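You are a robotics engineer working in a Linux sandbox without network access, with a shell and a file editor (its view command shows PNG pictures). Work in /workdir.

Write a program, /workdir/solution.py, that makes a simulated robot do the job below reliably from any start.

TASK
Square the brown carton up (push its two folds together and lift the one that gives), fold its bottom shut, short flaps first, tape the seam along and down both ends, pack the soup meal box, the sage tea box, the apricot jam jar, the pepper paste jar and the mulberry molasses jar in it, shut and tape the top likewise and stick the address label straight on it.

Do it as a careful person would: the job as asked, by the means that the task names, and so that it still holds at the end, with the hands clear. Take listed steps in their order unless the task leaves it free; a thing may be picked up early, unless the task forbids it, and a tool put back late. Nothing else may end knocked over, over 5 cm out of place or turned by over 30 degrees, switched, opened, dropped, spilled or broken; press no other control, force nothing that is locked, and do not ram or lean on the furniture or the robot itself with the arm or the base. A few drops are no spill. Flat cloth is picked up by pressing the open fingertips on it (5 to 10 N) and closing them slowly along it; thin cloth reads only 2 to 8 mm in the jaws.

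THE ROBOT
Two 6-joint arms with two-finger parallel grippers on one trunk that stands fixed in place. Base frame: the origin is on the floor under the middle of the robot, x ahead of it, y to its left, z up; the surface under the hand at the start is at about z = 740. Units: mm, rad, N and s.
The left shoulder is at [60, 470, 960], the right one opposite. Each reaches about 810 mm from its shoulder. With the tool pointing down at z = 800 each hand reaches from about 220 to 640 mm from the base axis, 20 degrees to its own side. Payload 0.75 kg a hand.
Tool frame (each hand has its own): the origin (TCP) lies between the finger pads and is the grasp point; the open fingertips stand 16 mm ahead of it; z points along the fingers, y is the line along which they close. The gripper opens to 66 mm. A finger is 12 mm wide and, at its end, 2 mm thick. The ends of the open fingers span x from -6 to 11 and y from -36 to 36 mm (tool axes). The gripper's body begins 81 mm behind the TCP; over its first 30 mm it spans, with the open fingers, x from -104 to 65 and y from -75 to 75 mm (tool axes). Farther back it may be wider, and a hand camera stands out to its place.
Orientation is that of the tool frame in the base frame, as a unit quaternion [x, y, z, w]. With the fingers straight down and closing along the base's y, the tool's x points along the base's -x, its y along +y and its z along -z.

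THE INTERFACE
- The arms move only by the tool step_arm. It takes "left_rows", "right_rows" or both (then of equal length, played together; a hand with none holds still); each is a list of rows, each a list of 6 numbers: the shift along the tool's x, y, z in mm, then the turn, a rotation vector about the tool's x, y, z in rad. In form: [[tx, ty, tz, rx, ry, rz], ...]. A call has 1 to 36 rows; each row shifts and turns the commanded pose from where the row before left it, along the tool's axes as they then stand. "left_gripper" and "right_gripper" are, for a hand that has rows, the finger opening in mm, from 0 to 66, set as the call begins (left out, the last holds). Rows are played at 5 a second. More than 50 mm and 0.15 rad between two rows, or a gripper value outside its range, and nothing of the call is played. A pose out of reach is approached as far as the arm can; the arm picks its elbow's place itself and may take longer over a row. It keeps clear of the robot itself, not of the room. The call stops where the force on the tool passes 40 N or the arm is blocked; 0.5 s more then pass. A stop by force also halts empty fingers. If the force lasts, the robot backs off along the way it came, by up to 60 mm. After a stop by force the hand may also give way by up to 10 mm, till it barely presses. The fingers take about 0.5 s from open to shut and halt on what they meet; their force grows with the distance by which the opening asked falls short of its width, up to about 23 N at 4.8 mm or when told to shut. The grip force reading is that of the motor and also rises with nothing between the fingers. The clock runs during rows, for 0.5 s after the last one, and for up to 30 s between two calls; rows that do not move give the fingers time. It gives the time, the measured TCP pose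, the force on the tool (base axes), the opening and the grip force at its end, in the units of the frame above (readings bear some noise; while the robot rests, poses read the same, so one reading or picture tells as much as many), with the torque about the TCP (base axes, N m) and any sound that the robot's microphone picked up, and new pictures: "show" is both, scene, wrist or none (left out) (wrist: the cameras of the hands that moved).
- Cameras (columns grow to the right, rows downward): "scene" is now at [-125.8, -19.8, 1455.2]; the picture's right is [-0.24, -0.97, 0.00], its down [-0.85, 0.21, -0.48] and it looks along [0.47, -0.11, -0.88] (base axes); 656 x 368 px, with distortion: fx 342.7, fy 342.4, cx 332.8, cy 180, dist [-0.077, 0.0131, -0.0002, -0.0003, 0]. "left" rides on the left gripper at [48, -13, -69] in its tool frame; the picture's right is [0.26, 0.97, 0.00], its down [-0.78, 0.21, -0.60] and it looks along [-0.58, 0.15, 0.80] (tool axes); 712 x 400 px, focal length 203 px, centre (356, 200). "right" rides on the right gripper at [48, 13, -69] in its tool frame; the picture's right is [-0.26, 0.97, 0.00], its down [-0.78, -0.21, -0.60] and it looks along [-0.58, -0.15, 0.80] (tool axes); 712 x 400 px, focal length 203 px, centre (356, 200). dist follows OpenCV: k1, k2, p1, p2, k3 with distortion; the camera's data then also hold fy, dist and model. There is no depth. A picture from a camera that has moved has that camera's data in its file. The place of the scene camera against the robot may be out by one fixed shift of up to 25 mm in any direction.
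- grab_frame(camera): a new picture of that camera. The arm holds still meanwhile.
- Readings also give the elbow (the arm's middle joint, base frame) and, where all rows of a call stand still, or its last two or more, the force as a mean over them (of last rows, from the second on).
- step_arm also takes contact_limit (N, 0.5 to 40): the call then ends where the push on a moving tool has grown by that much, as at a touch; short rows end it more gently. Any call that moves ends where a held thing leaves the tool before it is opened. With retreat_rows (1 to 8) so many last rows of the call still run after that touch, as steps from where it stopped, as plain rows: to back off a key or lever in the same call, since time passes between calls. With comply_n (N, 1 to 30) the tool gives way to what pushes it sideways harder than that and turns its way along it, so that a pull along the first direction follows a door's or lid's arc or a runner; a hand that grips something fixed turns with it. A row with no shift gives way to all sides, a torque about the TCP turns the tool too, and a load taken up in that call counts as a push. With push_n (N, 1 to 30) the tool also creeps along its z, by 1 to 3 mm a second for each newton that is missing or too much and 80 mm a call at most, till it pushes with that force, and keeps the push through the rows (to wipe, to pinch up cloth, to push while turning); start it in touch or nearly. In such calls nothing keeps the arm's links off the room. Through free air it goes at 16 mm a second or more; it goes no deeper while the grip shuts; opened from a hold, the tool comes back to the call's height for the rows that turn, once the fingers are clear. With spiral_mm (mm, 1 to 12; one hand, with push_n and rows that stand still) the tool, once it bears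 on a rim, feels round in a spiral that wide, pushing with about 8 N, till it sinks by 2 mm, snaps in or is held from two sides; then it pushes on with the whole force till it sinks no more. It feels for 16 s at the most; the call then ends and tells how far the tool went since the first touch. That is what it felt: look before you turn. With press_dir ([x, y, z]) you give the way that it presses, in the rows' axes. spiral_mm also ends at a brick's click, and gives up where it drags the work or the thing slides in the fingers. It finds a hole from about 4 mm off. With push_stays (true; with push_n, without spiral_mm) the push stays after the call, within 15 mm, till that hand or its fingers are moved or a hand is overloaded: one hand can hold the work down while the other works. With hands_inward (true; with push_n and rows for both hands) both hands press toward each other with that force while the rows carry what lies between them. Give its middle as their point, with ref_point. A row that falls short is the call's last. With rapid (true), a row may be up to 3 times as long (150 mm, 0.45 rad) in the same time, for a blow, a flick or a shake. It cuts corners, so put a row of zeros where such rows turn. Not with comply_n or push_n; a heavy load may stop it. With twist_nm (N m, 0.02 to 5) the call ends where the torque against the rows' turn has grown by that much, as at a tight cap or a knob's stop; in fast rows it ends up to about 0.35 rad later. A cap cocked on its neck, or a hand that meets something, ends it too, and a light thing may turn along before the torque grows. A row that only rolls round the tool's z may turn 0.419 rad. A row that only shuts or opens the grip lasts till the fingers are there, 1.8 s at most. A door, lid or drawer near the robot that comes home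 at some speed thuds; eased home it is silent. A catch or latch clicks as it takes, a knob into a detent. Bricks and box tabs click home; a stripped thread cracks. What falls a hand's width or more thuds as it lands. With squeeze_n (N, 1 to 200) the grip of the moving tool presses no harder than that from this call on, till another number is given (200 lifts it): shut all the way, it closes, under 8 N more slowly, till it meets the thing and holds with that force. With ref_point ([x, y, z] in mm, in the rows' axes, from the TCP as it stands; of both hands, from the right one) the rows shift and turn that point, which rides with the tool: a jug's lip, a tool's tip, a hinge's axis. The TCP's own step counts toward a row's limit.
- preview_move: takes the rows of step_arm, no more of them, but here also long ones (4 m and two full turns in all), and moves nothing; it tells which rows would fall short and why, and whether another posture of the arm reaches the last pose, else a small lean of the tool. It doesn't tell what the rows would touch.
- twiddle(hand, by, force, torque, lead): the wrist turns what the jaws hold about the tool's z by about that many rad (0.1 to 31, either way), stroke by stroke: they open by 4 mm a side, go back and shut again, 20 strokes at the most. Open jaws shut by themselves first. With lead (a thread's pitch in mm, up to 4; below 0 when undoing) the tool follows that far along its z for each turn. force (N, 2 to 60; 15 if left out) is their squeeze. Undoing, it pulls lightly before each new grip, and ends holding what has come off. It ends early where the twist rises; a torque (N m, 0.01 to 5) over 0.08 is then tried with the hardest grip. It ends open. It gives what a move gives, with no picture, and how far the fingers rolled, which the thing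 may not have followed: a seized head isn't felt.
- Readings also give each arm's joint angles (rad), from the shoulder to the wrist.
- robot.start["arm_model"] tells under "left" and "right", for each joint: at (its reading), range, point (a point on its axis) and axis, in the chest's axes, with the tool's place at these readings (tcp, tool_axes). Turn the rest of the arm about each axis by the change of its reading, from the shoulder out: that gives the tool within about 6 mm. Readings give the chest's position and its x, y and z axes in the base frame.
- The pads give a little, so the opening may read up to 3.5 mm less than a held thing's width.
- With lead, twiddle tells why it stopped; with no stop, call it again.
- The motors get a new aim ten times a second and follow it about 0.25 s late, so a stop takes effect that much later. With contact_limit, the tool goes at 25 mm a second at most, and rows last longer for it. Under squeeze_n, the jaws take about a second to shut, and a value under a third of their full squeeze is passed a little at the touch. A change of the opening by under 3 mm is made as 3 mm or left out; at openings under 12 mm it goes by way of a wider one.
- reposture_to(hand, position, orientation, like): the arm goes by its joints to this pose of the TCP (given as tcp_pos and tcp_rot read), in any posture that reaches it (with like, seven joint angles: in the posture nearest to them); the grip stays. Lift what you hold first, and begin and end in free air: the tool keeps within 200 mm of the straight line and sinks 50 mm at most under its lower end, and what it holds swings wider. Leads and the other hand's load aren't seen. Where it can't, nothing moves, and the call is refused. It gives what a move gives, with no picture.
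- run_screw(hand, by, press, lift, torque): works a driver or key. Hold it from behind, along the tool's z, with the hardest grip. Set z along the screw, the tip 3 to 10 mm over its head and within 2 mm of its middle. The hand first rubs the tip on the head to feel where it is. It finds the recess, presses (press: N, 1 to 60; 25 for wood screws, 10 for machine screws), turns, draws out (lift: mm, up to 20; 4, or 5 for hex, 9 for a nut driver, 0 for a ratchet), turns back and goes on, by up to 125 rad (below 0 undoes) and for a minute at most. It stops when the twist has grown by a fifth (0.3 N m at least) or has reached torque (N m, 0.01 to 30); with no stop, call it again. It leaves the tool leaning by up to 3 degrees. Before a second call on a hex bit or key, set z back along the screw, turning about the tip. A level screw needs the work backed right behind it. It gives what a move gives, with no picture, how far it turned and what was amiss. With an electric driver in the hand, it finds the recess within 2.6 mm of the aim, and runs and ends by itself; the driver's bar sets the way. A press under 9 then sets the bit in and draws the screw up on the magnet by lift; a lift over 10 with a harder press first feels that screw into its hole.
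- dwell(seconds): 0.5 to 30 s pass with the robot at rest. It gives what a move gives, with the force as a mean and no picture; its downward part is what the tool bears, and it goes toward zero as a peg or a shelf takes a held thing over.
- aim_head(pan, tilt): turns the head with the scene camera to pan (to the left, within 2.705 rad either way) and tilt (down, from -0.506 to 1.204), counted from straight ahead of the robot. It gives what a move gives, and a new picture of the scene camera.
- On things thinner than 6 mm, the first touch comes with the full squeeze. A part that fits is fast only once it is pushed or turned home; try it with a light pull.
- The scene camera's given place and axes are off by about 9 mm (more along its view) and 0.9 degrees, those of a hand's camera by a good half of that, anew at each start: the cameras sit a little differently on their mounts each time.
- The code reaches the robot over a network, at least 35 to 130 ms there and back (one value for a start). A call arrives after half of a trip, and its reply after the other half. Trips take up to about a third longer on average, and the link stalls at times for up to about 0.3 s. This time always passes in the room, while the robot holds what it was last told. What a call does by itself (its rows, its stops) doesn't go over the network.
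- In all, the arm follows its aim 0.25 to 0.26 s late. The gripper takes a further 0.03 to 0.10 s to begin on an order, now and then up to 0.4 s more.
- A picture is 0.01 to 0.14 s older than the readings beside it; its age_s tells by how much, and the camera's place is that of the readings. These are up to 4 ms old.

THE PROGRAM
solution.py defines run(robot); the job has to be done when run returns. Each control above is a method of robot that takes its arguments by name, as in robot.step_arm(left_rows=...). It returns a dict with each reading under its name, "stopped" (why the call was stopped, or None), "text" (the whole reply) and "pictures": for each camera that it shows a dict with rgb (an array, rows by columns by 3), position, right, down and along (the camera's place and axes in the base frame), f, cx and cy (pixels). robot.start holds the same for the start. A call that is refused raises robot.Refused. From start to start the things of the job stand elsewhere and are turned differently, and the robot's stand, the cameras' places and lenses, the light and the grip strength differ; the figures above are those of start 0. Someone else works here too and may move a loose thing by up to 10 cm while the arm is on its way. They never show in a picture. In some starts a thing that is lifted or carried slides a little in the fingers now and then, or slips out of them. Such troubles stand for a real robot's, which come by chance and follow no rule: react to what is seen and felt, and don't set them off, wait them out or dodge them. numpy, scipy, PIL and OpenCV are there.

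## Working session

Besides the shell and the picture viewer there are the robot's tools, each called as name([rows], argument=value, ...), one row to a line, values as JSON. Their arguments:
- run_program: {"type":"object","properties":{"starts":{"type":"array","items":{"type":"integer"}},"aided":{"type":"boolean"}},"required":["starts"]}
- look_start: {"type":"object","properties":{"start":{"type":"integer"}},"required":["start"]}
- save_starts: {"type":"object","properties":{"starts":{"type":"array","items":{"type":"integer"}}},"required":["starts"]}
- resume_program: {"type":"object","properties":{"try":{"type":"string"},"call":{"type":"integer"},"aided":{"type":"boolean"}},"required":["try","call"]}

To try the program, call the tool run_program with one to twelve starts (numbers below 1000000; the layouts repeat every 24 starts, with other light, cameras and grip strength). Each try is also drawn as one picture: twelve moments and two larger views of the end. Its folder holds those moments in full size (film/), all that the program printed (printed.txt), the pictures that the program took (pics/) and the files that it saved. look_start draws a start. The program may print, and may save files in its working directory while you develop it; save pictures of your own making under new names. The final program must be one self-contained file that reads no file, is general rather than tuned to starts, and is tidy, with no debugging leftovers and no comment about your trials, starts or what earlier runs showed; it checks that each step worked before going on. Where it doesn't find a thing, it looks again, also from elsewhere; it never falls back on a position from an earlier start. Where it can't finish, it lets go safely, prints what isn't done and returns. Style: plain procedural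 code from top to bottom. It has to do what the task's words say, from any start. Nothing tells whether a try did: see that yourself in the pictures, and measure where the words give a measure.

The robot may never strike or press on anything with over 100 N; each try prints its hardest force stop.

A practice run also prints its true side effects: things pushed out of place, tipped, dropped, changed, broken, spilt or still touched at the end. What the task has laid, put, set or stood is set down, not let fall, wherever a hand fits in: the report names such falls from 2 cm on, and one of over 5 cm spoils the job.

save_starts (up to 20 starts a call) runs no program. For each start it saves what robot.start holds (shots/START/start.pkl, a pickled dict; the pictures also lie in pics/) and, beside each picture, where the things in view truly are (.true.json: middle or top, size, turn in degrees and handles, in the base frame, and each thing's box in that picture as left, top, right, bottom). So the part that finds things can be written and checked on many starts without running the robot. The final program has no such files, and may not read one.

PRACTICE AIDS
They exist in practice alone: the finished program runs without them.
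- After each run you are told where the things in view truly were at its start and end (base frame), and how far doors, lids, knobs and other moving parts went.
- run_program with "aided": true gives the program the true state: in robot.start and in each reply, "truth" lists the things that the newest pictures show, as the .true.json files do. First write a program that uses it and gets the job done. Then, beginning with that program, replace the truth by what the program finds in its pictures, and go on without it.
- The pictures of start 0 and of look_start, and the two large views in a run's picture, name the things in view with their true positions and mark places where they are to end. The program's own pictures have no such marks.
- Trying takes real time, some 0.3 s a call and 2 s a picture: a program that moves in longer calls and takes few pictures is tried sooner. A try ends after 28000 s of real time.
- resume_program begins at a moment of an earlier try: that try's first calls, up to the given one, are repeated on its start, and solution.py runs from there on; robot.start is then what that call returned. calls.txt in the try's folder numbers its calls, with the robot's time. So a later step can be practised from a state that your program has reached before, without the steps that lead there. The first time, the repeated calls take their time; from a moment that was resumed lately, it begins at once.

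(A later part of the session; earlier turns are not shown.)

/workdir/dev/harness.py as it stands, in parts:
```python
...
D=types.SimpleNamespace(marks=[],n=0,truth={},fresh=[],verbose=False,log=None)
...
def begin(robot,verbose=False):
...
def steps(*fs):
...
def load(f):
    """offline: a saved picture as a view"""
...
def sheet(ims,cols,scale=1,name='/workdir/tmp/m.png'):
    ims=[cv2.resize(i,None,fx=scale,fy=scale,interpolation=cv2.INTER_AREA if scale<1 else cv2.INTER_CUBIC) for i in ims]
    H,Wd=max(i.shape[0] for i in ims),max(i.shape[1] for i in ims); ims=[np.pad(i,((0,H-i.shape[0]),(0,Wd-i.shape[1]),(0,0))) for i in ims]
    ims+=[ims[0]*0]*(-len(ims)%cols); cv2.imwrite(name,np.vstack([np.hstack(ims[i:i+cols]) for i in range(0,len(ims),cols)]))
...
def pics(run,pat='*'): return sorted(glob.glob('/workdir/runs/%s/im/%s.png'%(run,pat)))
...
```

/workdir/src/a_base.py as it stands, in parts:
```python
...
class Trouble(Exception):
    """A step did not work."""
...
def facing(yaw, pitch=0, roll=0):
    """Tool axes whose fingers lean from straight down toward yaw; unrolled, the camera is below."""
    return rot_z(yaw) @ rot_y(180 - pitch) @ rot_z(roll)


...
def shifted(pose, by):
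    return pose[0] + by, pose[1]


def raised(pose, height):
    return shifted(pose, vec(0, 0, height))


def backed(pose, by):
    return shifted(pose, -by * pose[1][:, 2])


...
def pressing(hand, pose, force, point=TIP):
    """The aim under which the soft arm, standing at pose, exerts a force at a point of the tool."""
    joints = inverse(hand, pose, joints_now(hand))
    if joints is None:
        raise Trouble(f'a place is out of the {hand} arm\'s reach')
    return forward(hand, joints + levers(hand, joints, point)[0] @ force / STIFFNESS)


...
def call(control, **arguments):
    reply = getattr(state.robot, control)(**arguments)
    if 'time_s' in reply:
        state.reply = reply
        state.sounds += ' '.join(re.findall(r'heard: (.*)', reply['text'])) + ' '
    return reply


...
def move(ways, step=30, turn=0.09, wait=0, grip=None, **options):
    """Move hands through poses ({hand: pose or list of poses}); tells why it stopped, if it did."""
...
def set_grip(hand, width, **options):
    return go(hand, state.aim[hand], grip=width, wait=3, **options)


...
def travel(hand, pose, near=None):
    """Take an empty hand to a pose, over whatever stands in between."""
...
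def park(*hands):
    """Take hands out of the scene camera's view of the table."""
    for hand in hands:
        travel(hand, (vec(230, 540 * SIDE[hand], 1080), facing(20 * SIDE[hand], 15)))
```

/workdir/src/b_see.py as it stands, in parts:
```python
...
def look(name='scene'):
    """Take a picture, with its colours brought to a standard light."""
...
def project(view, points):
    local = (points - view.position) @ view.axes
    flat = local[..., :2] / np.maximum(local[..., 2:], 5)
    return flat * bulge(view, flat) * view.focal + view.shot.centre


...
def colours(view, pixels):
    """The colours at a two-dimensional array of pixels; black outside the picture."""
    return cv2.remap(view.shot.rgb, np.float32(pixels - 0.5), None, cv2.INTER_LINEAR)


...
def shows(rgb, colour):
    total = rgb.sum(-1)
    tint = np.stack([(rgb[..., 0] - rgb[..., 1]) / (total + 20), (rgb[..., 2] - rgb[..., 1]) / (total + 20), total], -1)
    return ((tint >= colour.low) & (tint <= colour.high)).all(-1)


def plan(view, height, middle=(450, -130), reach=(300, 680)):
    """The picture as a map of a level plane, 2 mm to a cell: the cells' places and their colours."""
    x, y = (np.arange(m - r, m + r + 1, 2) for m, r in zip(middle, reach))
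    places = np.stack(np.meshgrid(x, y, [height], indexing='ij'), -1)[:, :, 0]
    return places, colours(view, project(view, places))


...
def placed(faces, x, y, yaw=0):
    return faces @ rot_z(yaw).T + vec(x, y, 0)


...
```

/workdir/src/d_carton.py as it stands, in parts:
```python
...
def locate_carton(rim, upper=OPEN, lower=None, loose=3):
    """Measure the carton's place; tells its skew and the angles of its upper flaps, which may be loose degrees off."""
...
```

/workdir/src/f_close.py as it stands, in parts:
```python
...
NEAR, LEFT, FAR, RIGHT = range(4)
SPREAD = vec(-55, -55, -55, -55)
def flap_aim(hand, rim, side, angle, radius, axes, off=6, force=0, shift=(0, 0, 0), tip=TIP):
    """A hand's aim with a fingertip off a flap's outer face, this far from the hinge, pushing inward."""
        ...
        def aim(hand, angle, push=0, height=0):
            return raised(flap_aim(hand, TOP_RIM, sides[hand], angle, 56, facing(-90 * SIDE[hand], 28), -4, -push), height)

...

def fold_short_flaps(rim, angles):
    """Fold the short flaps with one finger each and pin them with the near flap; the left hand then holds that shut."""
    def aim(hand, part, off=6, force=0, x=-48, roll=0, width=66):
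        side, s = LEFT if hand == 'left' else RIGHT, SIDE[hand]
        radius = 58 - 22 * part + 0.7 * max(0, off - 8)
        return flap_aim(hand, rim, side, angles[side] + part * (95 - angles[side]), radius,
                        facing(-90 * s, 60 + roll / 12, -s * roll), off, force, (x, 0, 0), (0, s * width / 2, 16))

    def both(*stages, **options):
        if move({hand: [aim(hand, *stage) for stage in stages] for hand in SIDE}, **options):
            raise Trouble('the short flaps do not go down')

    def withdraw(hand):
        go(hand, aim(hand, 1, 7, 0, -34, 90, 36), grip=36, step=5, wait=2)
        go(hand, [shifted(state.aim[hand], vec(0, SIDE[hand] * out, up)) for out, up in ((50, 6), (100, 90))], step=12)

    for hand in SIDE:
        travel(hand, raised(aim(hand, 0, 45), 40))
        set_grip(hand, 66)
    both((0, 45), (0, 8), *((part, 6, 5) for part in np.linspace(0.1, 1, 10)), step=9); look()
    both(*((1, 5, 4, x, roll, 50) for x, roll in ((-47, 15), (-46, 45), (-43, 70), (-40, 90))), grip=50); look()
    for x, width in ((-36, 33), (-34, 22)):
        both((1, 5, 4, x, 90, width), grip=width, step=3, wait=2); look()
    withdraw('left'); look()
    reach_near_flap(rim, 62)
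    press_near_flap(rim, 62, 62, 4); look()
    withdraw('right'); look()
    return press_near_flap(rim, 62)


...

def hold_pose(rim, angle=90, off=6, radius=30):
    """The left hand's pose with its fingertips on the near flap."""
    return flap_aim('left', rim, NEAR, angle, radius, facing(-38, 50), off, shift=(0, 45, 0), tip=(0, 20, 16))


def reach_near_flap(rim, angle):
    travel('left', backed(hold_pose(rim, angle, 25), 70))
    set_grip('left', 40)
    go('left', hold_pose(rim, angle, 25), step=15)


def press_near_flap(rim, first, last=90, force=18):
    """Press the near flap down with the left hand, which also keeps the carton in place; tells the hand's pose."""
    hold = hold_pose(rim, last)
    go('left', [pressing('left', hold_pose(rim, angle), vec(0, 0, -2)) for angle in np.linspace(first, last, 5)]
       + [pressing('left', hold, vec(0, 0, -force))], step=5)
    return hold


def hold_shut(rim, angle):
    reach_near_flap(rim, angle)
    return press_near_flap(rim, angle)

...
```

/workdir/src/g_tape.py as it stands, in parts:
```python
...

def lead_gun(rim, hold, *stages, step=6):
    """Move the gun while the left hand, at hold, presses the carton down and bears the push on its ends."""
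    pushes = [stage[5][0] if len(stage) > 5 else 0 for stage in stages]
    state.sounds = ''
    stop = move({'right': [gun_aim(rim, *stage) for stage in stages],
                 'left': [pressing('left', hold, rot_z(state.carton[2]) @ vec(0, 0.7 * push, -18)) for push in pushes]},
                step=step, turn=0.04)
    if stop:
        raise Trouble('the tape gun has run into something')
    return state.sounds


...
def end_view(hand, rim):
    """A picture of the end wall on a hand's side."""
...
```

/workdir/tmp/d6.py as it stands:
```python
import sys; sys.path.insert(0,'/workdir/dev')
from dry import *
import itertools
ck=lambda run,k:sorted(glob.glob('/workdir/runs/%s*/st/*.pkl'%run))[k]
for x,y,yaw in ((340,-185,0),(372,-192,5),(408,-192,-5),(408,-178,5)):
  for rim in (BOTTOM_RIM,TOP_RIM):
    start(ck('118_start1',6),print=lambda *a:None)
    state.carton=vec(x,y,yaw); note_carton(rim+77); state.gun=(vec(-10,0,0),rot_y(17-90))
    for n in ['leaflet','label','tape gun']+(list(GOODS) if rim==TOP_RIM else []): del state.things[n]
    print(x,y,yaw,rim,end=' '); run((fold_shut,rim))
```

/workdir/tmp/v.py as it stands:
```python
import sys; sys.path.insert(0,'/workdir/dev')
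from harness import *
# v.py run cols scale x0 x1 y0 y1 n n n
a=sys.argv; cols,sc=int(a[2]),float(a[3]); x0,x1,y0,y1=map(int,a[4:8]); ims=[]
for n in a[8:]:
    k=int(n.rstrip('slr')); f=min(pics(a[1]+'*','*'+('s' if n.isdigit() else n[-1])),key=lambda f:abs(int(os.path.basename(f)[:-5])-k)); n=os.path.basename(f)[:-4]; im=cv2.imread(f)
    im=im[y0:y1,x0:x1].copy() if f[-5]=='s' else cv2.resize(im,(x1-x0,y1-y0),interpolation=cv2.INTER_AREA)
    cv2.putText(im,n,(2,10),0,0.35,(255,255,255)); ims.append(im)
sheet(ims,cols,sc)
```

```bash
cd /workdir && ./lg 122 | cut -c1-200 | head -30; ./lg 123 | cut -c1-200 | sed 's/bB90 //; s/fB90 //; s/[lr]B89 //g' | tail -n +11
```

```text
#160 look C[274, -176, 866] y-91 t90 bB-2
 share 0.87
 carton [348. -179. -1.] skew -3 [-2. -0. -2. -3.] cerr [-2.4 -3.4 0.3]
#165 both l[271 -86 922] F[0 -3 7] w66 r[264 -267 924] F[1 2 7] w66 lag [4 -1 11] [1 3 4] => C[272, -176, 866] y-91 t90 bB-5 fT2 lB107 rB102
#167 both l[307 -98 946] F[-4 7 6] w49 r[306 -260 945] F[-4 -1 5] w49 lag [0 -3 13] [1 1 5] => C[273, -176, 866] y-91 t90 bB-5 fB41 lB89 rB89
#169 both l[309 -97 940] F[-2 2 1] w32 r[307 -260 940] F[-1 0 0] w32 STOP 5 (left hand): the held thing left the tool; the comman
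#170 both l[308 -97 938] F[-2 -1 7] w32 r[308 -261 938] F[0 3 11] w32 lag [-3 -5 12] [0 4 6] lag [-3 -5 12] [0 4 6] => C[278, -175, 866] y-91 t90 bB-5 fB51 lB89 rB87
#172 both l[310 -96 936] F[1 -2 9] w26 r[310 -261 936] F[-3 0 11] w26 lag [-4 -6 15] [-1 6 9] => C[280, -176, 866] y-91 t90 bB-5 fB54 fT-2 lB91 rB85
#174 withdraw l[312 -97 940] F[0 -2 -4] w36 lag [-3 -2 0]
#175 withdraw l[314 4 1027] F[5 -6 -1] w36 lag [-1 -1 -3] => C[279, -175, 866] y-91 t90 bB-5 bT2 fB61 lB88 rB89
#181 reach_near_flap l[263 -142 963] F[-2 10 0] w40 lag [-1 0 0]
#182 press_near_flap l[270 -140 942] F[0 2 6] w40 lag [-1 -1 7] => C[280, -176, 866] y-91 t90 bB-5 bT2 fB61 lB87 rB89
#184 withdraw r[313 -260 942] F[0 0 -2] w36 lag [0 2 2]
#185 withdraw r[313 -362 1029] F[0 0 -4] w36 lag [0 1 -2] => C[294, -186, 866] y-89 t90 bB-5 fB33 fT-1 lB84 rB85
#187 press_near_flap l[273 -127 880] F[-1 -1 3] w40 lag [-1 1 -2] => C[304, -187, 866] y-90 t90 bB-5 fB32 lB84 rB84
#192 reach_long_flap r[445 -195 988] F[11 2 0] w0 lag [4 -5 1]
#193 push r[410 -208 954] F[11 -10 29] w0 lag [28 -15 30] => C[251, -177, 857] y-125 t75 bB-2 fB27 fT12 lB83 rB84
#195 bend_long_flaps
#196 push r[424 -191 1001] F[-8 -2 -1] w0 lag [1 -2 0]
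#197 bend_long_flaps r[423 -190 1052] F[0 0 -4] w0 lag [0 -1 1]
#199 lift_off l[237 -108 1004] F[2 -8 0] w40 lag [0 1 1]
 share 0.35
#202 views_from_elsewhere C[313, -215, 866] y-126 t90 bB-2 bT1 fB27 lB83 rB84 => C[313, -215, 866] y-126 t90 bB-2 bT1 fB27 lB83 rB84
 share 0.23
#204 views_from_elsewhere C[313, -215, 866] y-126 t90 bB-2 bT1 fB27 lB83 rB84 => C[313, -215, 866] y-126 t90 bB-2 bT1 fB27 lB83 rB84
 share 0.55
 carton [372. -264. -32.] skew -2 [51. 90. 54. 90.] cerr ?
== fold_shut: call 205
#524 both l[262 -95 844] F[-1 -2 6] w66 r[264 -273 848] F[1 2 7] w66 lag [-2 -6 9] [1 1 2] => C[421, -183, 792] y-90 t90 bT-15 fT-13 lT107 rT107
#526 both l[311 -102 872] F[-3 7 9] w49 r[310 -265 872] F[-2 0 11] w48 lag [6 -2 14] [5 0 6] => C[421, -183, 792] y-90 t90 bT45 fT-13 lT88 rT89
#528 both l[310 -101 865] F[-1 1 9] w32 r[308 -267 865] F[-7 0 14] w32 lag [1 -5 15] [-1 2 7] => C[421, -183, 792] y-90 t90 bT55 fT-13 lT88 rT88
#530 both l[311 -100 860] F[-1 3 1] w22 r[309 -268 860] F[-1 1 0] w21 STOP 4 (right hand): the held thing left the tool; the comma
#531 both l[311 -100 859] F[3 -6 8] w21 r[308 -268 859] F[-7 -3 16] w20 lag [0 -6 14] [-3 3 7] lag [0 -6 14] [-3 3 7] => C[421, -183, 792] y-90 t90 bT65 fT-13 lT88 rT88
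#533 withdraw l[312 -103 866] F[-1 1 0] w36 lag [0 -2 2]
#534 withdraw l[311 -1 954] F[4 -5 -3] w36 lag [-1 -1 0] => C[420, -179, 792] y-90 t90 bT65 fT-13 lT88 rT88
#540 reach_near_flap l[263 -144 885] F[-3 9 1] w40 lag [1 3 -2]
#541 press_near_flap l[267 -147 869] F[-2 3 10] w40 lag [-3 -3 10] => C[421, -179, 792] y-90 t90 bT65 fT-13 lT88 rT88
#543 withdraw r[310 -263 867] F[-1 2 -2] w36 lag [-2 4 3]
#544 withdraw r[312 -367 953] F[-1 1 -5] w36 lag [0 0 -1] => C[421, -179, 792] y-90 t90 bT64 fT-13 lT87 rT88
#546 press_near_flap l[277 -147 860] F[0 -1 26] w40 lag [6 -19 53] => C[425, -182, 792] y-89 t90 bT90 fT-13 lT90 rT90
#551 reach_long_flap r[457 -191 906] F[9 3 -2] w0 lag [1 3 -1]
#552 push r[381 -191 862] F[-1 0 16] w0 lag [0 5 13] => C[425, -182, 792] y-89 t90 bT90 fT90 lT90 rT90
#554 bend_long_flaps
#555 push r[436 -194 926] F[-8 -2 0] w0 lag [-1 -1 0]
#556 bend_long_flaps r[436 -193 976] F[0 0 -4] w0 lag [0 -1 0]
#558 lift_off l[234 -115 925] F[2 -9 -3] w40 lag [-1 0 -2]
 share 0.97
 carton [351. -184. 1.] skew 1 [50. 90. 51. 90.] cerr ?
== fold_shut: call 560
#563 look => C[425, -182, 792] y-89 t90 rT87
#565 take_gun r[329 -631 807] F[1 -2 3] w66 lag [0 3 0]
#567 take_gun r[338 -631 768] F[-2 1 3] w66 lag [-2 1 0]
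#569 take_gun r[570 -594 999] F[-7 1 -4] w22
#570 take_gun r[591 -591 996] F[-8 2 -5] w22 lag [0 -1 -6]
#571 nudge r[593 -589 1149] F[-10 3 -10] w22 lag [2 1 -3]
#572 measure_gun r[380 -481 1200] F[6 -1 1] w22 lag [0 -1 0]
#573 look => C[425, -182, 792] y-89 t90 fT47 rT87 => C[425, -182, 792] y-89 t90 fT47 rT87
 share 0.97
 carton [351. -184. 1.] skew 1 [50. 88. 50. 88.] cerr ?
#578 reach_near_flap l[258 -148 890] F[-2 10 1] w40 lag [-1 1 0]
#579 press_near_flap l[279 -149 860] F[1 -9 26] w41 lag [3 -19 54] => C[425, -182, 792] y-89 t90 bT90 fT47 lT90 rT90
 share 0.86
 carton [355. -186. 1.] skew 1 [88. 90. 51. 90.] cerr ?
#581 lead_gun l[279 -148 860] F[-1 2 26] w41 r[347 -77 1054] F[-4 -6 -8] w22
#582 lead_gun l[279 -148 861] F[-2 1 26] w41 r[346 -55 1031] F[-5 -8 -8] w22 lag [-1 1 -3] [3 -19 54]
#583 lead_gun l[279 -147 860] F[-2 -2 29] w41 r[349 -60 1031] F[-4 -2 -8] w23 heard: rip, snap, rip lag [-8 13 1] [-3 -23 57]
#584 lead_gun l[279 -147 860] F[-1 -2 29] w41 r[344 -76 1065] F[2 12 -5] w23 heard: rip lag [-14 14 -3] [-3 -23 57]
#585 lead_gun l[278 -150 861] F[0 4 19] w40 r[352 -161 1094] F[6 4 1] w22
#586 lead_gun l[278 -150 861] F[-1 4 20] w40 r[350 -160 1085] F[6 4 3] w22 lag [0 0 6] [3 -20 54]
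#587 lead_gun l[278 -150 861] F[-1 3 19] w40 r[348 -158 1083] F[-3 -4 6] w22 heard: rip lag [1 5 16] [3 -20 54]
#588 lead_gun l[279 -149 860] F[-3 4 22] w40 r[348 -362 1062] F[3 2 9] w23 heard: rip, rip, rip, rip, rip
#589 lead_gun l[279 -150 860] F[-2 4 22] w40 r[350 -428 1047] F[1 3 8] w23 heard: rip lag [4 9 11] [2 -21 54]
#590 tape_seam l[347 -150 861] F[0 -2 3] w40 lag [2 0 1]
#591 lead_gun l[347 -149 861] F[-1 1 26] w40 r[350 -428 1046] F[0 -3 8] w23 lag [4 5 9] [9 -18 55]
#592 lead_gun l[346 -149 861] F[-1 1 24] w40 r[349 -497 986] F[0 -1 -2] w22 lag [1 1 -1] [8 -18 55]
#593 lead_gun l[337 -154 861] F[-1 3 17] w40 r[345 -483 986] F[1 -7 -1] w23 heard: rip lag [0 -8 -2] [7 -16 52]
#594 lead_gun l[335 -157 861] F[0 2 17] w40 r[345 -482 967] F[1 -7 0] w23 heard: rip lag [3 -10 -1] [7 -17 51]
#595 lead_gun l[333 -157 861] F[0 2 17] w40 r[344 -482 960] F[1 -8 -1] w23 lag [2 -10 -2] [5 -18 51]
#596 lead_gun l[333 -157 861] F[0 2 16] w40 r[345 -483 957] F[1 -9 0] w23 lag [2 -10 -1] [5 -18 51]
#597 lead_gun l[333 -157 861] F[1 2 16] w40 r[345 -483 951] F[1 -8 0] w23 heard: snap, rip lag [2 -10 -2] [5 -18 51]
#598 lead_gun l[333 -157 861] F[1 2 17] w40 r[344 -482 947] F[2 -8 0] w23 lag [2 -9 -2] [5 -18 51]
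#599 lead_gun l[333 -157 861] F[1 -7 17] w40 r[342 -459 970] F[4 -8 -5] w23 lag [0 -10 -2] [4 -19 51]
#600 lead_gun l[333 -157 861] F[2 -7 18] w40 r[341 -443 983] F[2 -9 -4] w23 heard: snap lag [-1 -11 -2] [4 -19 52]
#601 lead_gun l[346 -150 860] F[-1 0 24] w40 r[348 -453 1148] F[-5 0 -8] w23 lag [1 1 2] [9 -18 54]
#602 lift_off l[302 -119 930] F[3 -10 -2] w40 lag [-1 -2 0]
#604 put_gun_back r[592 -591 1031] F[0 0 -2] w22 lag [1 -2 -1]
#605 put_gun_back r[344 -634 819] F[1 -2 3] w22
#606 put_gun_back r[339 -633 770] F[-4 3 2] w22 lag [0 -1 2]
#608 put_gun_back r[308 -637 885] F[0 1 -4] w66 lag [-1 0 1]
== tape: call 609
```

```bash
cd /workdir && python3 - <<'E'
p='src/f_close.py'; s=open(p).read()
a=s.index('def fold_short_flaps')
s=s[:a]+'''def short_aim(hand, rim, angle, off=6, force=0, x=-48, roll=0, width=66):
    """A hand's aim with one finger on the short flap at its end; as it rolls, the other comes over the near flap."""
    s, radius = SIDE[hand], np.interp(angle, (-50, 95), (60, 36)) + 0.7 * max(0, off - 8)
    return flap_aim(hand, rim, LEFT if hand == 'left' else RIGHT, angle, radius, facing(-90 * s, 60 + roll / 12, -s * roll),
                    off, force, (x, 0, 0), (0, s * width / 2, 16))


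def fold_short_flaps(rim, angles):
    """Fold the short flaps with one finger each, and with the other fingers the near flap, which pins them."""
    def both(*stages, **options):
        if move({hand: [short_aim(hand, rim, first[hand] + part * (95 - first[hand]), *rest) for part, *rest in stages]
                 for hand in SIDE}, **options):
            raise Trouble('the short flaps do not go down')

    first = {'left': angles[LEFT], 'right': angles[RIGHT]}
    for hand in SIDE:
        travel(hand, raised(short_aim(hand, rim, first[hand], 45), 40))
        set_grip(hand, 66)
    both((0, 45), (0, 8), *((part, 6, 5) for part in np.linspace(0.1, 1, 10)), step=9); look()
    both(*((1, 5, 4, x, roll, 50) for x, roll in ((-47, 15), (-46, 45), (-43, 70), (-40, 90))), grip=50); look()
    for x, width in ((-36, 36), (-34, 26)):
        both((1, 5, 4, x, 90, width), grip=width, step=3, wait=2); look()


def leave_short_flap(hand, rim):
    go(hand, short_aim(hand, rim, 95, 7, 0, -34, 90, 40), grip=40, step=5, wait=2)
    go(hand, [shifted(state.aim[hand], vec(0, SIDE[hand] * out, up)) for out, up in ((50, 6), (100, 90))], step=12)


def long_aim(hand, rim, angle, off=6, force=0):
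    """The left hand's aim on the near flap, or the right hand's on the far one."""
    side = NEAR if hand == 'left' else FAR
    radius = np.interp(angle, (30, 90), (60, 48)) + 0.6 * max(0, off - 8)
    askew = np.interp(angle, (-50, 0), (-61, -50)) - np.interp(state.carton[0], (345, 410), (0, 18)) * (side == FAR)
    return flap_aim(hand, rim, side, angle, radius, facing(90 * side + askew, 48), off, force)


def bend_long_flaps(rim, angles, last, force):
    """Push long flaps inward from these angles, given as {hand: angle}."""
    for hand, first in angles.items():
        travel(hand, raised(long_aim(hand, rim, first, 35), 50))
        set_grip(hand, 0)
    move({hand: [long_aim(hand, rim, first, off) for off in (35, 8)] for hand, first in angles.items()}, step=12)
    if move({hand: [long_aim(hand, rim, angle, 6, min(force, 6)) for angle in np.linspace(first, last, 10)[1:]]
             + [long_aim(hand, rim, last, 6, force)] for hand, first in angles.items()}, step=9):
        raise Trouble('the long flaps do not go down')


def leave_long_flaps(rim, angle):
    """Let the long flaps spring back by easing off from this angle."""
    move({hand: [long_aim(hand, rim, angle - less, off) for less, off in ((20, 6), (40, 8), (55, 25))] for hand in SIDE}, step=12)
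    move({hand: raised(state.aim[hand], 50) for hand in SIDE})
    park('left', 'right')


def fold_shut(rim):
    """Fold the short flaps and then the long ones, which spring back half way."""
    angles = OPEN
    if rim == TOP_RIM:
        _, angles = locate_carton(rim, SPREAD, loose=10)
        bend_long_flaps(rim, {'left': angles[NEAR], 'right': angles[FAR]}, 7, 2)
        leave_long_flaps(rim, 7)
        angles = angles * (0, 1, 0, 1) - (14, 0, 20, 0)
    _, angles = locate_carton(rim, angles, loose=6)
    fold_short_flaps(rim, angles)
    leave_short_flap('right', rim); look()
    bend_long_flaps(rim, {'right': angles[FAR]}, 91, 14); look()
    leave_short_flap('left', rim); look()
    bend_long_flaps(rim, {'left': 30 + angles[NEAR]}, 91, 6); look()
    call('dwell', seconds=30)
    leave_long_flaps(rim, 90)
    locate_carton(rim, vec(52, 90, 52, 90))
'''
open(p,'w').write(s)
p='src/g_tape.py'; s=open(p).read()
a=s.index('def lead_gun')
s=s[:a]+'''def hold_pose(rim, angle=90, off=6, radius=30):
    """The left hand's pose with its fingertips on the near flap."""
    return flap_aim('left', rim, NEAR, angle, radius, facing(-38, 50), off, shift=(0, 45, 0), tip=(0, 20, 16))


def hold_shut(rim, angle):
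    """Press the near flap down from this angle with the left hand, which also keeps the carton in place."""
    travel('left', backed(hold_pose(rim, angle, 25), 70))
    set_grip('left', 40)
    go('left', hold_pose(rim, angle, 25), step=15)
    hold = hold_pose(rim)
    go('left', [pressing('left', hold_pose(rim, a), vec(0, 0, -2)) for a in np.linspace(angle, 90, 5)]
       + [pressing('left', hold, vec(0, 0, -18))], step=5)
    return hold


def lift_off(hold):
    go('left', [raised(hold, 10), backed(raised(hold, 25), 70)], step=15)
    park('left')


'''+s[a:]
open(p,'w').write(s)
E
python3 tmp/d6.py | cut -c1-300
```

```text
340 -185 0 917 25 calls fold_shut left reach 593 room 0.40 clear 63 stand@[260  11 898] | fold_shut right reach 570 room 0.32 clear 67 stand@[ 256 -378  902]
340 -185 0 841 38 calls fold_shut left reach 567 room 0.31 clear 10 stand@[210 -61 840] | fold_shut right reach 551 room 0.21 clear 9 stand@[ 208 -307  844]
372 -192 5 917 FAILED fold_shut Trouble("a place is out of the left arm's reach") [('fold_shut', 107), ('bend_long_flaps', 79), ('travel', 375)]
16 calls fold_shut left reach 480 room 0.61 clear 63 stand@[241  -7 898] | fold_shut right reach 592 room 0.26 clear 71 stand@[ 271 -395  902]
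372 -192 5 841 38 calls fold_shut left reach 591 room 0.19 clear 15 stand@[214 -40 850] | fold_shut right reach 575 room 0.30 clear 34 stand@[ 231 -377  869]
408 -192 -5 917 order out of reach left [ 325.1 -182.5 1082.6]
order out of reach left [ 325.1 -182.5 1082.6]
order out of reach left [ 325.1 -182.5 1082.6]
order out of reach left [ 325.1 -182.5 1082.6]
26 calls fold_shut left reach 605 room 0.27 clear 85 stand@[284 -35 920] | fold_shut right reach 570 room 0.54 clear 73 stand@[ 272 -372  908]
408 -192 -5 841 38 calls fold_shut left reach 582 room 0.20 clear 33 stand@[ 233 -162  868] | fold_shut right reach 550 room 0.32 clear 37 stand@[ 237 -472  865]
408 -178 5 917 FAILED fold_shut Trouble("a place is out of the left arm's reach") [('fold_shut', 107), ('bend_long_flaps', 79), ('travel', 375)]
16 calls fold_shut left reach 489 room 0.59 clear 74 stand@[274   5 905] | fold_shut right reach 602 room 0.32 clear 86 stand@[ 286 -311  918]
408 -178 5 841 38 calls fold_shut left reach 588 room 0.20 clear 34 stand@[ 231 -179  869] | fold_shut right reach 586 room 0.25 clear 64 stand@[ 264 -361  888]
```

```bash
cd /workdir && python3 - <<'E'
p='src/f_close.py'; s=open(p).read()
s=s.replace("facing(90 * side + askew, 48), off, force)","facing(90 * side + askew, 48), off, force, (0, 40 * (side == NEAR), 0))")
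open(p,'w').write(s)
E
python3 tmp/d6.py | cut -c1-300
```

```text
340 -185 0 917 25 calls fold_shut left reach 558 room 0.56 clear 63 stand@[260  11 898] | fold_shut right reach 570 room 0.32 clear 67 stand@[ 256 -378  902]
340 -185 0 841 39 calls fold_shut left reach 530 room 0.42 clear 10 stand@[210 -61 840] | fold_shut right reach 551 room 0.21 clear 9 stand@[ 208 -307  844]
372 -192 5 917 25 calls fold_shut left reach 581 room 0.47 clear 63 stand@[241  -7 898] | fold_shut right reach 592 room 0.26 clear 71 stand@[ 271 -395  902]
372 -192 5 841 38 calls fold_shut left reach 554 room 0.37 clear 15 stand@[214 -40 850] | fold_shut right reach 575 room 0.30 clear 34 stand@[ 231 -377  869]
408 -192 -5 917 26 calls fold_shut left reach 573 room 0.46 clear 85 stand@[284 -35 920] | fold_shut right reach 570 room 0.54 clear 73 stand@[ 272 -372  908]
408 -192 -5 841 38 calls fold_shut left reach 548 room 0.34 clear 36 stand@[ 236 -122  867] | fold_shut right reach 550 room 0.32 clear 37 stand@[ 237 -472  865]
408 -178 5 917 25 calls fold_shut left reach 578 room 0.47 clear 74 stand@[274   5 905] | fold_shut right reach 602 room 0.32 clear 86 stand@[ 286 -311  918]
408 -178 5 841 38 calls fold_shut left reach 551 room 0.37 clear 32 stand@[ 227 -139  867] | fold_shut right reach 586 room 0.25 clear 64 stand@[ 264 -361  888]
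```

resume_program(try="118_start1", call=159, aided=true)

```text
start 1: the program ran to its end; ended at 368 s after 36 calls; force stops 0; side effects: none; picture: runs/124_start1/film.png
truly, at the start (base frame, mm): brown carton middle [395.0, -125.0, 742.0], turned -90.0 degrees; soup meal box middle [389.0, 46.0, 754.0], turned 100.0 degrees; brown carton inside top [350.0, -125.0, 818.0], turned -90.0 degrees; sage tea box middle [405.0, 160.0, 753.0], turned -90.0 degrees; apricot jam jar middle [375.0, 254.0, 770.0], turned 74.0 degrees; pepper paste jar middle [564.0, -27.0, 770.0], turned -94.0 degrees; mulberry molasses jar middle [284.0, 251.0, 770.0], turned -175.0 degrees; address label middle [520.0, 85.0, 815.0], turned -90.0 degrees; brown carton left wall middle [395.0, -90.0, 748.0], turned to 2.0 degrees (shut 90.0, open 0.0); brown carton left bottom flap middle [310.0, -90.0, 748.0], turned to 0.0 degrees (shut 90.0, open 0.0); brown carton left top flap middle [480.0, -90.0, 748.0], turned to 0.0 degrees (shut 90.0, open 0.0); brown carton front bottom flap middle [306.0, -125.0, 742.0], turned to 0.0 degrees (shut 90.0, open 0.0); brown carton front top flap middle [484.0, -125.0, 742.0], turned to 0.0 degrees (shut 90.0, open 0.0); brown carton back wall middle [395.0, -275.0, 751.0], turned to 178.0 degrees (shut 90.0, open 0.0); brown carton back bottom flap middle [306.0, -275.0, 751.0], turned to 0.0 degrees (shut 90.0, open 0.0); brown carton back top flap middle [484.0, -275.0, 751.0], turned to 0.0 degrees (shut 90.0, open 0.0)
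truly, at the end (base frame, mm): brown carton middle [276.0, -176.0, 866.0], turned -91.0 degrees; soup meal box middle [506.0, 344.0, 754.0], turned 60.0 degrees; sage tea box middle [306.0, 344.0, 753.0], turned 180.0 degrees; apricot jam jar middle [375.0, 254.0, 770.0], turned 74.0 degrees; pepper paste jar middle [566.0, 229.0, 770.0], turned -33.0 degrees; mulberry molasses jar middle [284.0, 251.0, 770.0], turned -175.0 degrees; address label middle [520.0, 85.0, 815.0], turned -90.0 degrees; brown carton right wall middle [350.0, -292.0, 866.0], turned to 88.6 degrees (shut 90.0, open 0.0); brown carton right bottom flap middle [352.0, -254.0, 914.0], turned to 88.1 degrees (shut 90.0, open 0.0); red tape gun middle [414.0, -506.0, 769.0], turned 10.0 degrees; brown carton front bottom flap middle [306.0, -177.0, 940.0], turned to 52.5 degrees (shut 90.0, open 0.0); brown carton right top flap middle [350.0, -292.0, 782.0], turned to -0.0 degrees (shut 90.0, open 0.0); brown carton back bottom flap middle [399.0, -183.0, 940.0], turned to 52.4 degrees (shut 90.0, open 0.0)
truly, parts that move: brown carton left wall turns from 90 (shut) to 0 (open) degrees: 2 at the start, 2 to 88.6 on the way, 88.6 at the end; brown carton left bottom flap turns from 90 (shut) to 0 (open) degrees: 0 at the start, 0 to 107.8 on the way, 88.1 at the end; brown carton left top flap turns from 90 (shut) to 0 (open) degrees: 0 at the start, 0 to 0 on the way, 0 at the end; brown carton front bottom flap turns from 90 (shut) to 0 (open) degrees: 0 at the start, -1.4 to 90.3 on the way, 52.5 at the end; brown carton front top flap turns from 90 (shut) to 0 (open) degrees: 0 at the start, -2.7 to 1.9 on the way, -0.5 at the end; brown carton back wall turns from 90 (shut) to 0 (open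) degrees: 178 at the start, 91.4 to 178 on the way, 91.4 at the end; brown carton back bottom flap turns from 90 (shut) to 0 (open) degrees: 0 at the start, -5.1 to 90.3 on the way, 52.4 at the end; brown carton back top flap turns from 90 (shut) to 0 (open) degrees: 0 at the start, 0 to 3.9 on the way, 1.7 at the end
```

```bash
cd /workdir && ./lg 124 | cut -c1-200 | head -30
```

```text
#160 look C[274, -176, 866] y-91 t90 bB-2
 share 0.87
 carton [348. -179. -1.] skew -3 [-2. -0. -2. -3.] cerr [-2.5 -3.4 0.3]
#165 both l[272 -87 923] F[1 -2 7] w66 r[264 -268 924] F[1 2 7] w66 lag [5 -2 11] [1 1 5] => C[273, -176, 866] y-91 t90 bB-5 fT1 lB107 rB100
#167 both l[308 -99 946] F[-3 6 7] w49 r[305 -259 945] F[-4 0 5] w49 lag [0 -3 13] [1 2 5] => C[274, -177, 866] y-91 t90 bB-5 fB41 lB89 rB89
#169 both l[309 -97 941] F[1 -4 6] w35 r[309 -260 941] F[-6 0 9] w36 lag [-3 -4 14] [0 4 7] => C[279, -176, 866] y-91 t90 bB-5 fB47 lB88 rB86
#171 both l[308 -96 936] F[0 -4 7] w27 r[309 -261 937] F[-6 1 8] w27 lag [-6 -6 14] [-1 5 7] => C[277, -176, 866] y-91 t90 bB-5 fB55 lB89 rB86
#173 leave_short_flap r[312 -261 944] F[0 -1 -4] w40 lag [0 1 2]
#174 leave_short_flap r[311 -362 1034] F[0 2 -3] w40 lag [-1 0 2] => C[278, -176, 866] y-90 t90 bB-5 fB55 fT-1 lB89 rB85
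#178 bend_long_flaps r[443 -191 989] F[10 3 0] w0 lag [1 -1 1]
#179 bend_long_flaps r[382 -190 935] F[4 2 23] w0 lag [2 8 21] => C[274, -176, 866] y-91 t90 bB90 fB55 lB90
#181 leave_short_flap l[308 -99 943] F[-1 1 -2] w40 lag [-7 -3 1]
#182 leave_short_flap l[314 3 1032] F[4 -6 -2] w40 lag [-1 0 0] => C[278, -176, 866] y-91 t90 bB90 bT3 fB30 fT-2 lB90
#187 bend_long_flaps l[285 -131 985] F[-1 -2 2] w0 lag [0 -1 1]
#188 bend_long_flaps l[313 -131 936] F[0 -2 12] w0 lag [3 -6 21] => C[277, -176, 866] y-91 t90 bB90 bT3 fB90 fT-1 lB90 rB90
#190 fold_shut
#191 leave_long_flaps l[282 -130 998] F[0 1 -4] w0 r[412 -190 999] F[-8 -3 -2] w0 lag [0 0 -1] [-1 -1 0]
#192 leave_long_flaps l[283 -130 1049] F[0 0 -3] w0 r[412 -188 1049] F[-1 1 -3] w0 lag [0 -1 0] [0 1 0]
 share 0.93
 carton [352. -181. -1.] skew -1 [54. 90. 51. 90.] cerr [-0.5 -3. -0.3]
== fold_shut: call 195
```

```bash
cd /workdir && ./ck 123; ./ck 124; cat > solution.py <<'E'
import sys; sys.path.insert(0,'/workdir/dev')
from harness import *
def ends(rim):
    locate_carton(rim,SHUT)
    ims=[]
    for h,s in SIDE.items():
        v=end_view(h,rim)
        X,Z=np.meshgrid(np.arange(-90,90,0.4)*s,np.arange(rim+15,rim-115,-0.4))
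        P=placed(np.stack([X,X*0+114*s,Z],-1),*state.carton)
        im=np.uint8(np.clip(colours(v,project(v,P))[:,:,::-1],0,255)).copy()
        for d in range(0,101,10): cv2.line(im,(0,int((15+d)/0.4)),(25 if d%50 else 50,int((15+d)/0.4)),(255,255,255))
        ims.append(im)
    sheet(ims,2)
def run(robot):
    begin(robot); steps((ends,TOP_RIM))
E
```

```text
s/123_start0 fold_shut 558 | tape 608
s/124_start1 fold_shut 194
```

resume_program(try="123_start0", call=608, aided=true)

```text
start 0: the program ran to its end; ended at 1173 s after 11 calls; force stops 0; side effects: none; picture: runs/125_start0/film.png
truly, at the start (base frame, mm): brown carton middle [395.0, -225.0, 742.0], turned -90.0 degrees; soup meal box middle [424.0, 32.0, 754.0], turned -46.0 degrees; brown carton inside top [350.0, -225.0, 818.0], turned -90.0 degrees; sage tea box middle [385.0, 181.0, 753.0], turned 118.0 degrees; apricot jam jar middle [268.0, 204.0, 770.0], turned 156.0 degrees; pepper paste jar middle [531.0, 94.0, 770.0], turned 77.0 degrees; mulberry molasses jar middle [290.0, 120.0, 770.0], turned -90.0 degrees; address label middle [520.0, -15.0, 815.0], turned -90.0 degrees; brown carton left bottom flap middle [310.0, -190.0, 748.0], turned to 0.0 degrees (shut 90.0, open 0.0); brown carton left wall middle [395.0, -190.0, 748.0], turned to 2.0 degrees (shut 90.0, open 0.0); brown carton front bottom flap middle [306.0, -225.0, 742.0], turned to 0.0 degrees (shut 90.0, open 0.0); brown carton left top flap middle [480.0, -190.0, 748.0], turned to 0.0 degrees (shut 90.0, open 0.0); brown carton front top flap middle [484.0, -225.0, 742.0], turned to 0.0 degrees (shut 90.0, open 0.0); label feeder middle [546.0, -15.0, 777.0], turned -90.0 degrees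; brown carton back bottom flap middle [306.0, -375.0, 751.0], turned to 0.0 degrees (shut 90.0, open 0.0); brown carton back wall middle [395.0, -375.0, 751.0], turned to 178.0 degrees (shut 90.0, open 0.0)
truly, at the end (base frame, mm): brown carton middle [426.0, -182.0, 792.0], turned -89.0 degrees; address label middle [520.0, -15.0, 815.0], turned -90.0 degrees; red tape gun middle [419.0, -606.0, 769.0], turned 9.0 degrees; brown carton right top flap middle [350.0, -258.0, 839.0], turned to 90.0 degrees (shut 90.0, open 0.0); brown carton right wall middle [351.0, -296.0, 792.0], turned to 89.6 degrees (shut 90.0, open 0.0); brown carton back top flap middle [310.0, -185.0, 843.0], turned to 90.3 degrees (shut 90.0, open 0.0)
truly, parts that move: brown carton left bottom flap turns from 90 (shut) to 0 (open) degrees: 0 at the start, 0 to 89.7 on the way, 89.7 at the end; brown carton left wall turns from 90 (shut) to 0 (open) degrees: 2 at the start, 2 to 89.6 on the way, 89.6 at the end; brown carton front bottom flap turns from 90 (shut) to 0 (open) degrees: 0 at the start, 0 to 90.1 on the way, 90 at the end; brown carton left top flap turns from 90 (shut) to 0 (open) degrees: 0 at the start, -53 to 107.4 on the way, 90 at the end; brown carton front top flap turns from 90 (shut) to 0 (open) degrees: 0 at the start, -51.5 to 90.3 on the way, 90.3 at the end; brown carton back bottom flap turns from 90 (shut) to 0 (open) degrees: 0 at the start, 0 to 90.1 on the way, 90 at the end; brown carton back wall turns from 90 (shut) to 0 (open) degrees: 178 at the start, 90.4 to 178 on the way, 90.4 at the end; brown carton right top flap turns from 90 (shut) to 0 (open) degrees: -52.6 at the start, -52.6 to 107.6 on the way, 90 at the end
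```

View /workdir/tmp/m.png

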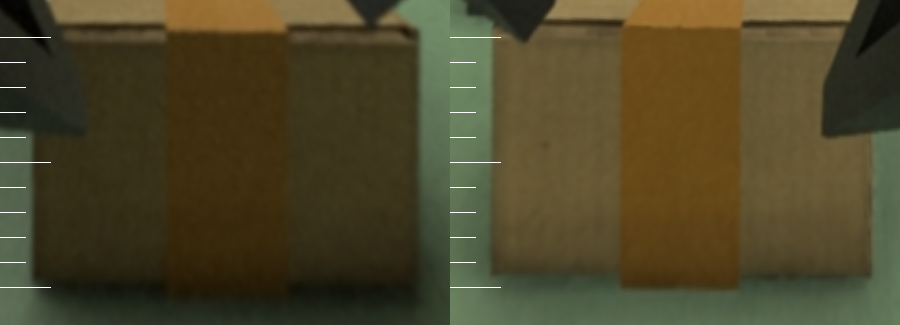

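```bash
cd /workdir && ./lg 111 | grep -E "pack |carry|== pack|pick_up" | sed 's/ => C.*//' | cut -c1-110 | head -48; python3 tmp/v.py 111 3 1.0 150 480 90 300 $(ls runs/111*/im/*s.png | sed 's/.*im\///; s/s.png//' | awk '$1>480 && $1<505' | tail -3 | tr '\n' ' ')
```

```text
#399 pick_up l[428 218 808] F[-4 3 1] w66 lag [-1 -2 0]
#401 pick_up l[432 220 802] F[-5 4 3] w66 lag [1 1 0]
#402 pick_up l[443 212 766] F[-6 2 2] w66 lag [0 0 0]
#404 carry l[342 -54 927] F[-6 10 -3] w52 lag [0 2 -3]
#405 pack l[344 -71 874] F[-6 10 -1] w52 lag [1 1 -1]
#407 pack l[344 -88 786] F[-6 10 1] w52 lag [1 3 -3]
#409 pack l[346 -91 778] F[-2 2 2] w52 STOP 5 touch [0 0 0]
#412 pack l[346 -56 917] F[6 -12 0] w62 lag [4 0 0]
== pack: call 414
#419 pick_up l[523 343 809] F[-6 1 2] w66 lag [-2 -1 0]
#420 pick_up l[526 343 801] F[-6 2 2] w66 lag [-1 0 -1]
#421 pick_up l[540 345 765] F[-7 2 2] w66 lag [0 1 -1]
#423 carry l[343 -56 929] F[-7 11 -2] w48 lag [-2 0 -1]
#424 pack l[345 -71 874] F[-7 10 -1] w48 lag [0 0 -1]
#426 pack l[346 -89 818] F[-7 11 0] w48 lag [1 1 1]
#428 pack l[347 -90 801] F[1 -2 4] w48 lag [2 0 3]
#431 pack l[344 -57 915] F[7 -10 -1] w62 lag [0 0 -2]
== pack: call 433
#438 pick_up l[394 350 834] F[1 -2 2] w66 lag [-1 2 -1]
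#440 pick_up l[395 349 827] F[1 0 2] w66 lag [0 1 0]
#441 pick_up l[397 347 790] F[1 0 2] w66 lag [-2 0 0]
#443 carry l[342 46 969] F[-7 10 -4] w51 lag [-1 2 -1]
#444 pack l[343 31 897] F[1 -1 1] w51 lag [0 2 -2]
#449 pack l[341 52 812] F[6 -9 -4] w51 lag [-2 -2 -1]
#451 pack l[343 54 797] F[0 0 1] w51 STOP 5 touch [0 0 0]
#454 pack l[338 41 931] F[0 0 -4] w62 lag [-5 -3 -10]
== pack: call 456
#461 pick_up l[334 257 836] F[2 -1 2] w66 lag [-2 1 1]
#462 pick_up l[334 257 828] F[0 0 2] w66 lag [-2 1 0]
#463 pick_up l[338 254 791] F[2 -1 2] w66 lag [0 0 1]
#465 carry l[373 11 971] F[-6 11 -5] w51 lag [1 1 1]
#466 pack l[374 -4 898] F[2 -2 1] w51 lag [3 1 -1]
#471 pack l[384 -2 813] F[-8 11 -1] w51 lag [0 0 0]
#473 pack l[383 -2 796] F[1 -2 4] w51 lag [0 0 2]
#476 pack l[370 9 941] F[0 0 -3] w62 lag [-2 0 0]
== pack: call 478
#483 pick_up l[277 347 836] F[1 -2 3] w66 lag [1 0 2]
#484 pick_up l[278 346 828] F[1 0 3] w66 lag [1 0 0]
#485 pick_up l[281 346 789] F[0 -1 2] w66 lag [1 1 -1]
#487 carry l[300 150 968] F[-5 6 -4] w51
#488 carry l[315 10 969] F[-7 11 -6] w51 lag [1 1 0]
#489 pack l[315 -7 898] F[2 -1 1] w51 lag [0 0 -1]
#491 pack l[313 -5 812] F[7 -9 -5] w51 lag [-1 -1 -1]
#493 pack l[311 -5 795] F[3 -5 2] w51 STOP 5 touch [0 0 0]
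#496 pack l[317 10 930] F[-1 1 -4] w62 lag [2 1 -11]
== pack: call 498
```

```bash
cd /workdir && python3 - <<'E'
import sys; sys.path.insert(0,'/workdir/dev')
from harness import *
D.log=open('/dev/null','w')
fs=[f for f in pics('111_start0','*s') if 413<=int(f.split('/')[-1][:3])<=498]
ends=[min(fs,key=lambda f:abs(int(f.split('/')[-1][:3])-n)) for n in (414,433,456,478,498)]
ims=[]
for f,name in zip(ends,GOODS):
    v=load(f); state.carton=pickle.load(open('/workdir/runs/111_start0/st/0498.pkl','rb'))['state']['carton']
    _,(x,y,floor),_=STOWAGE[name]; top=floor+GOODS[name][2]
    pl,rgb=plan(v,top,state.carton[:2],(100,140))
    for c in (GOLD,CREAM,WHITE,SAGE,CARD):
        near=np.linalg.norm(pl-placed(vec(x,y,top),*state.carton),axis=-1)<22
        print('%.2f'%shows(rgb,c)[near].mean(),end=' ')
    print(name,f[-8:],np.median(rgb[near],0))
    ims.append(np.uint8(np.clip(rgb[::-1,::-1,::-1],0,255)))
sheet(ims,5,1.6)
E
```

```text
0.00 0.22 0.61 0.00 0.04 soup meal box 414s.png [173.8 172.5 149. ]
0.00 0.07 0.75 0.09 0.00 sage tea box 433s.png [179.3 190.  168.3]
1.00 0.00 0.00 0.00 0.00 apricot jam jar 456s.png [156.8 131.7  44.3]
0.73 0.00 0.00 0.00 0.07 pepper paste jar 478s.png [132.3 104.1  32.9]
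0.92 0.00 0.00 0.00 0.04 mulberry molasses jar 498s.png [144.6 119.5  40.2]
```

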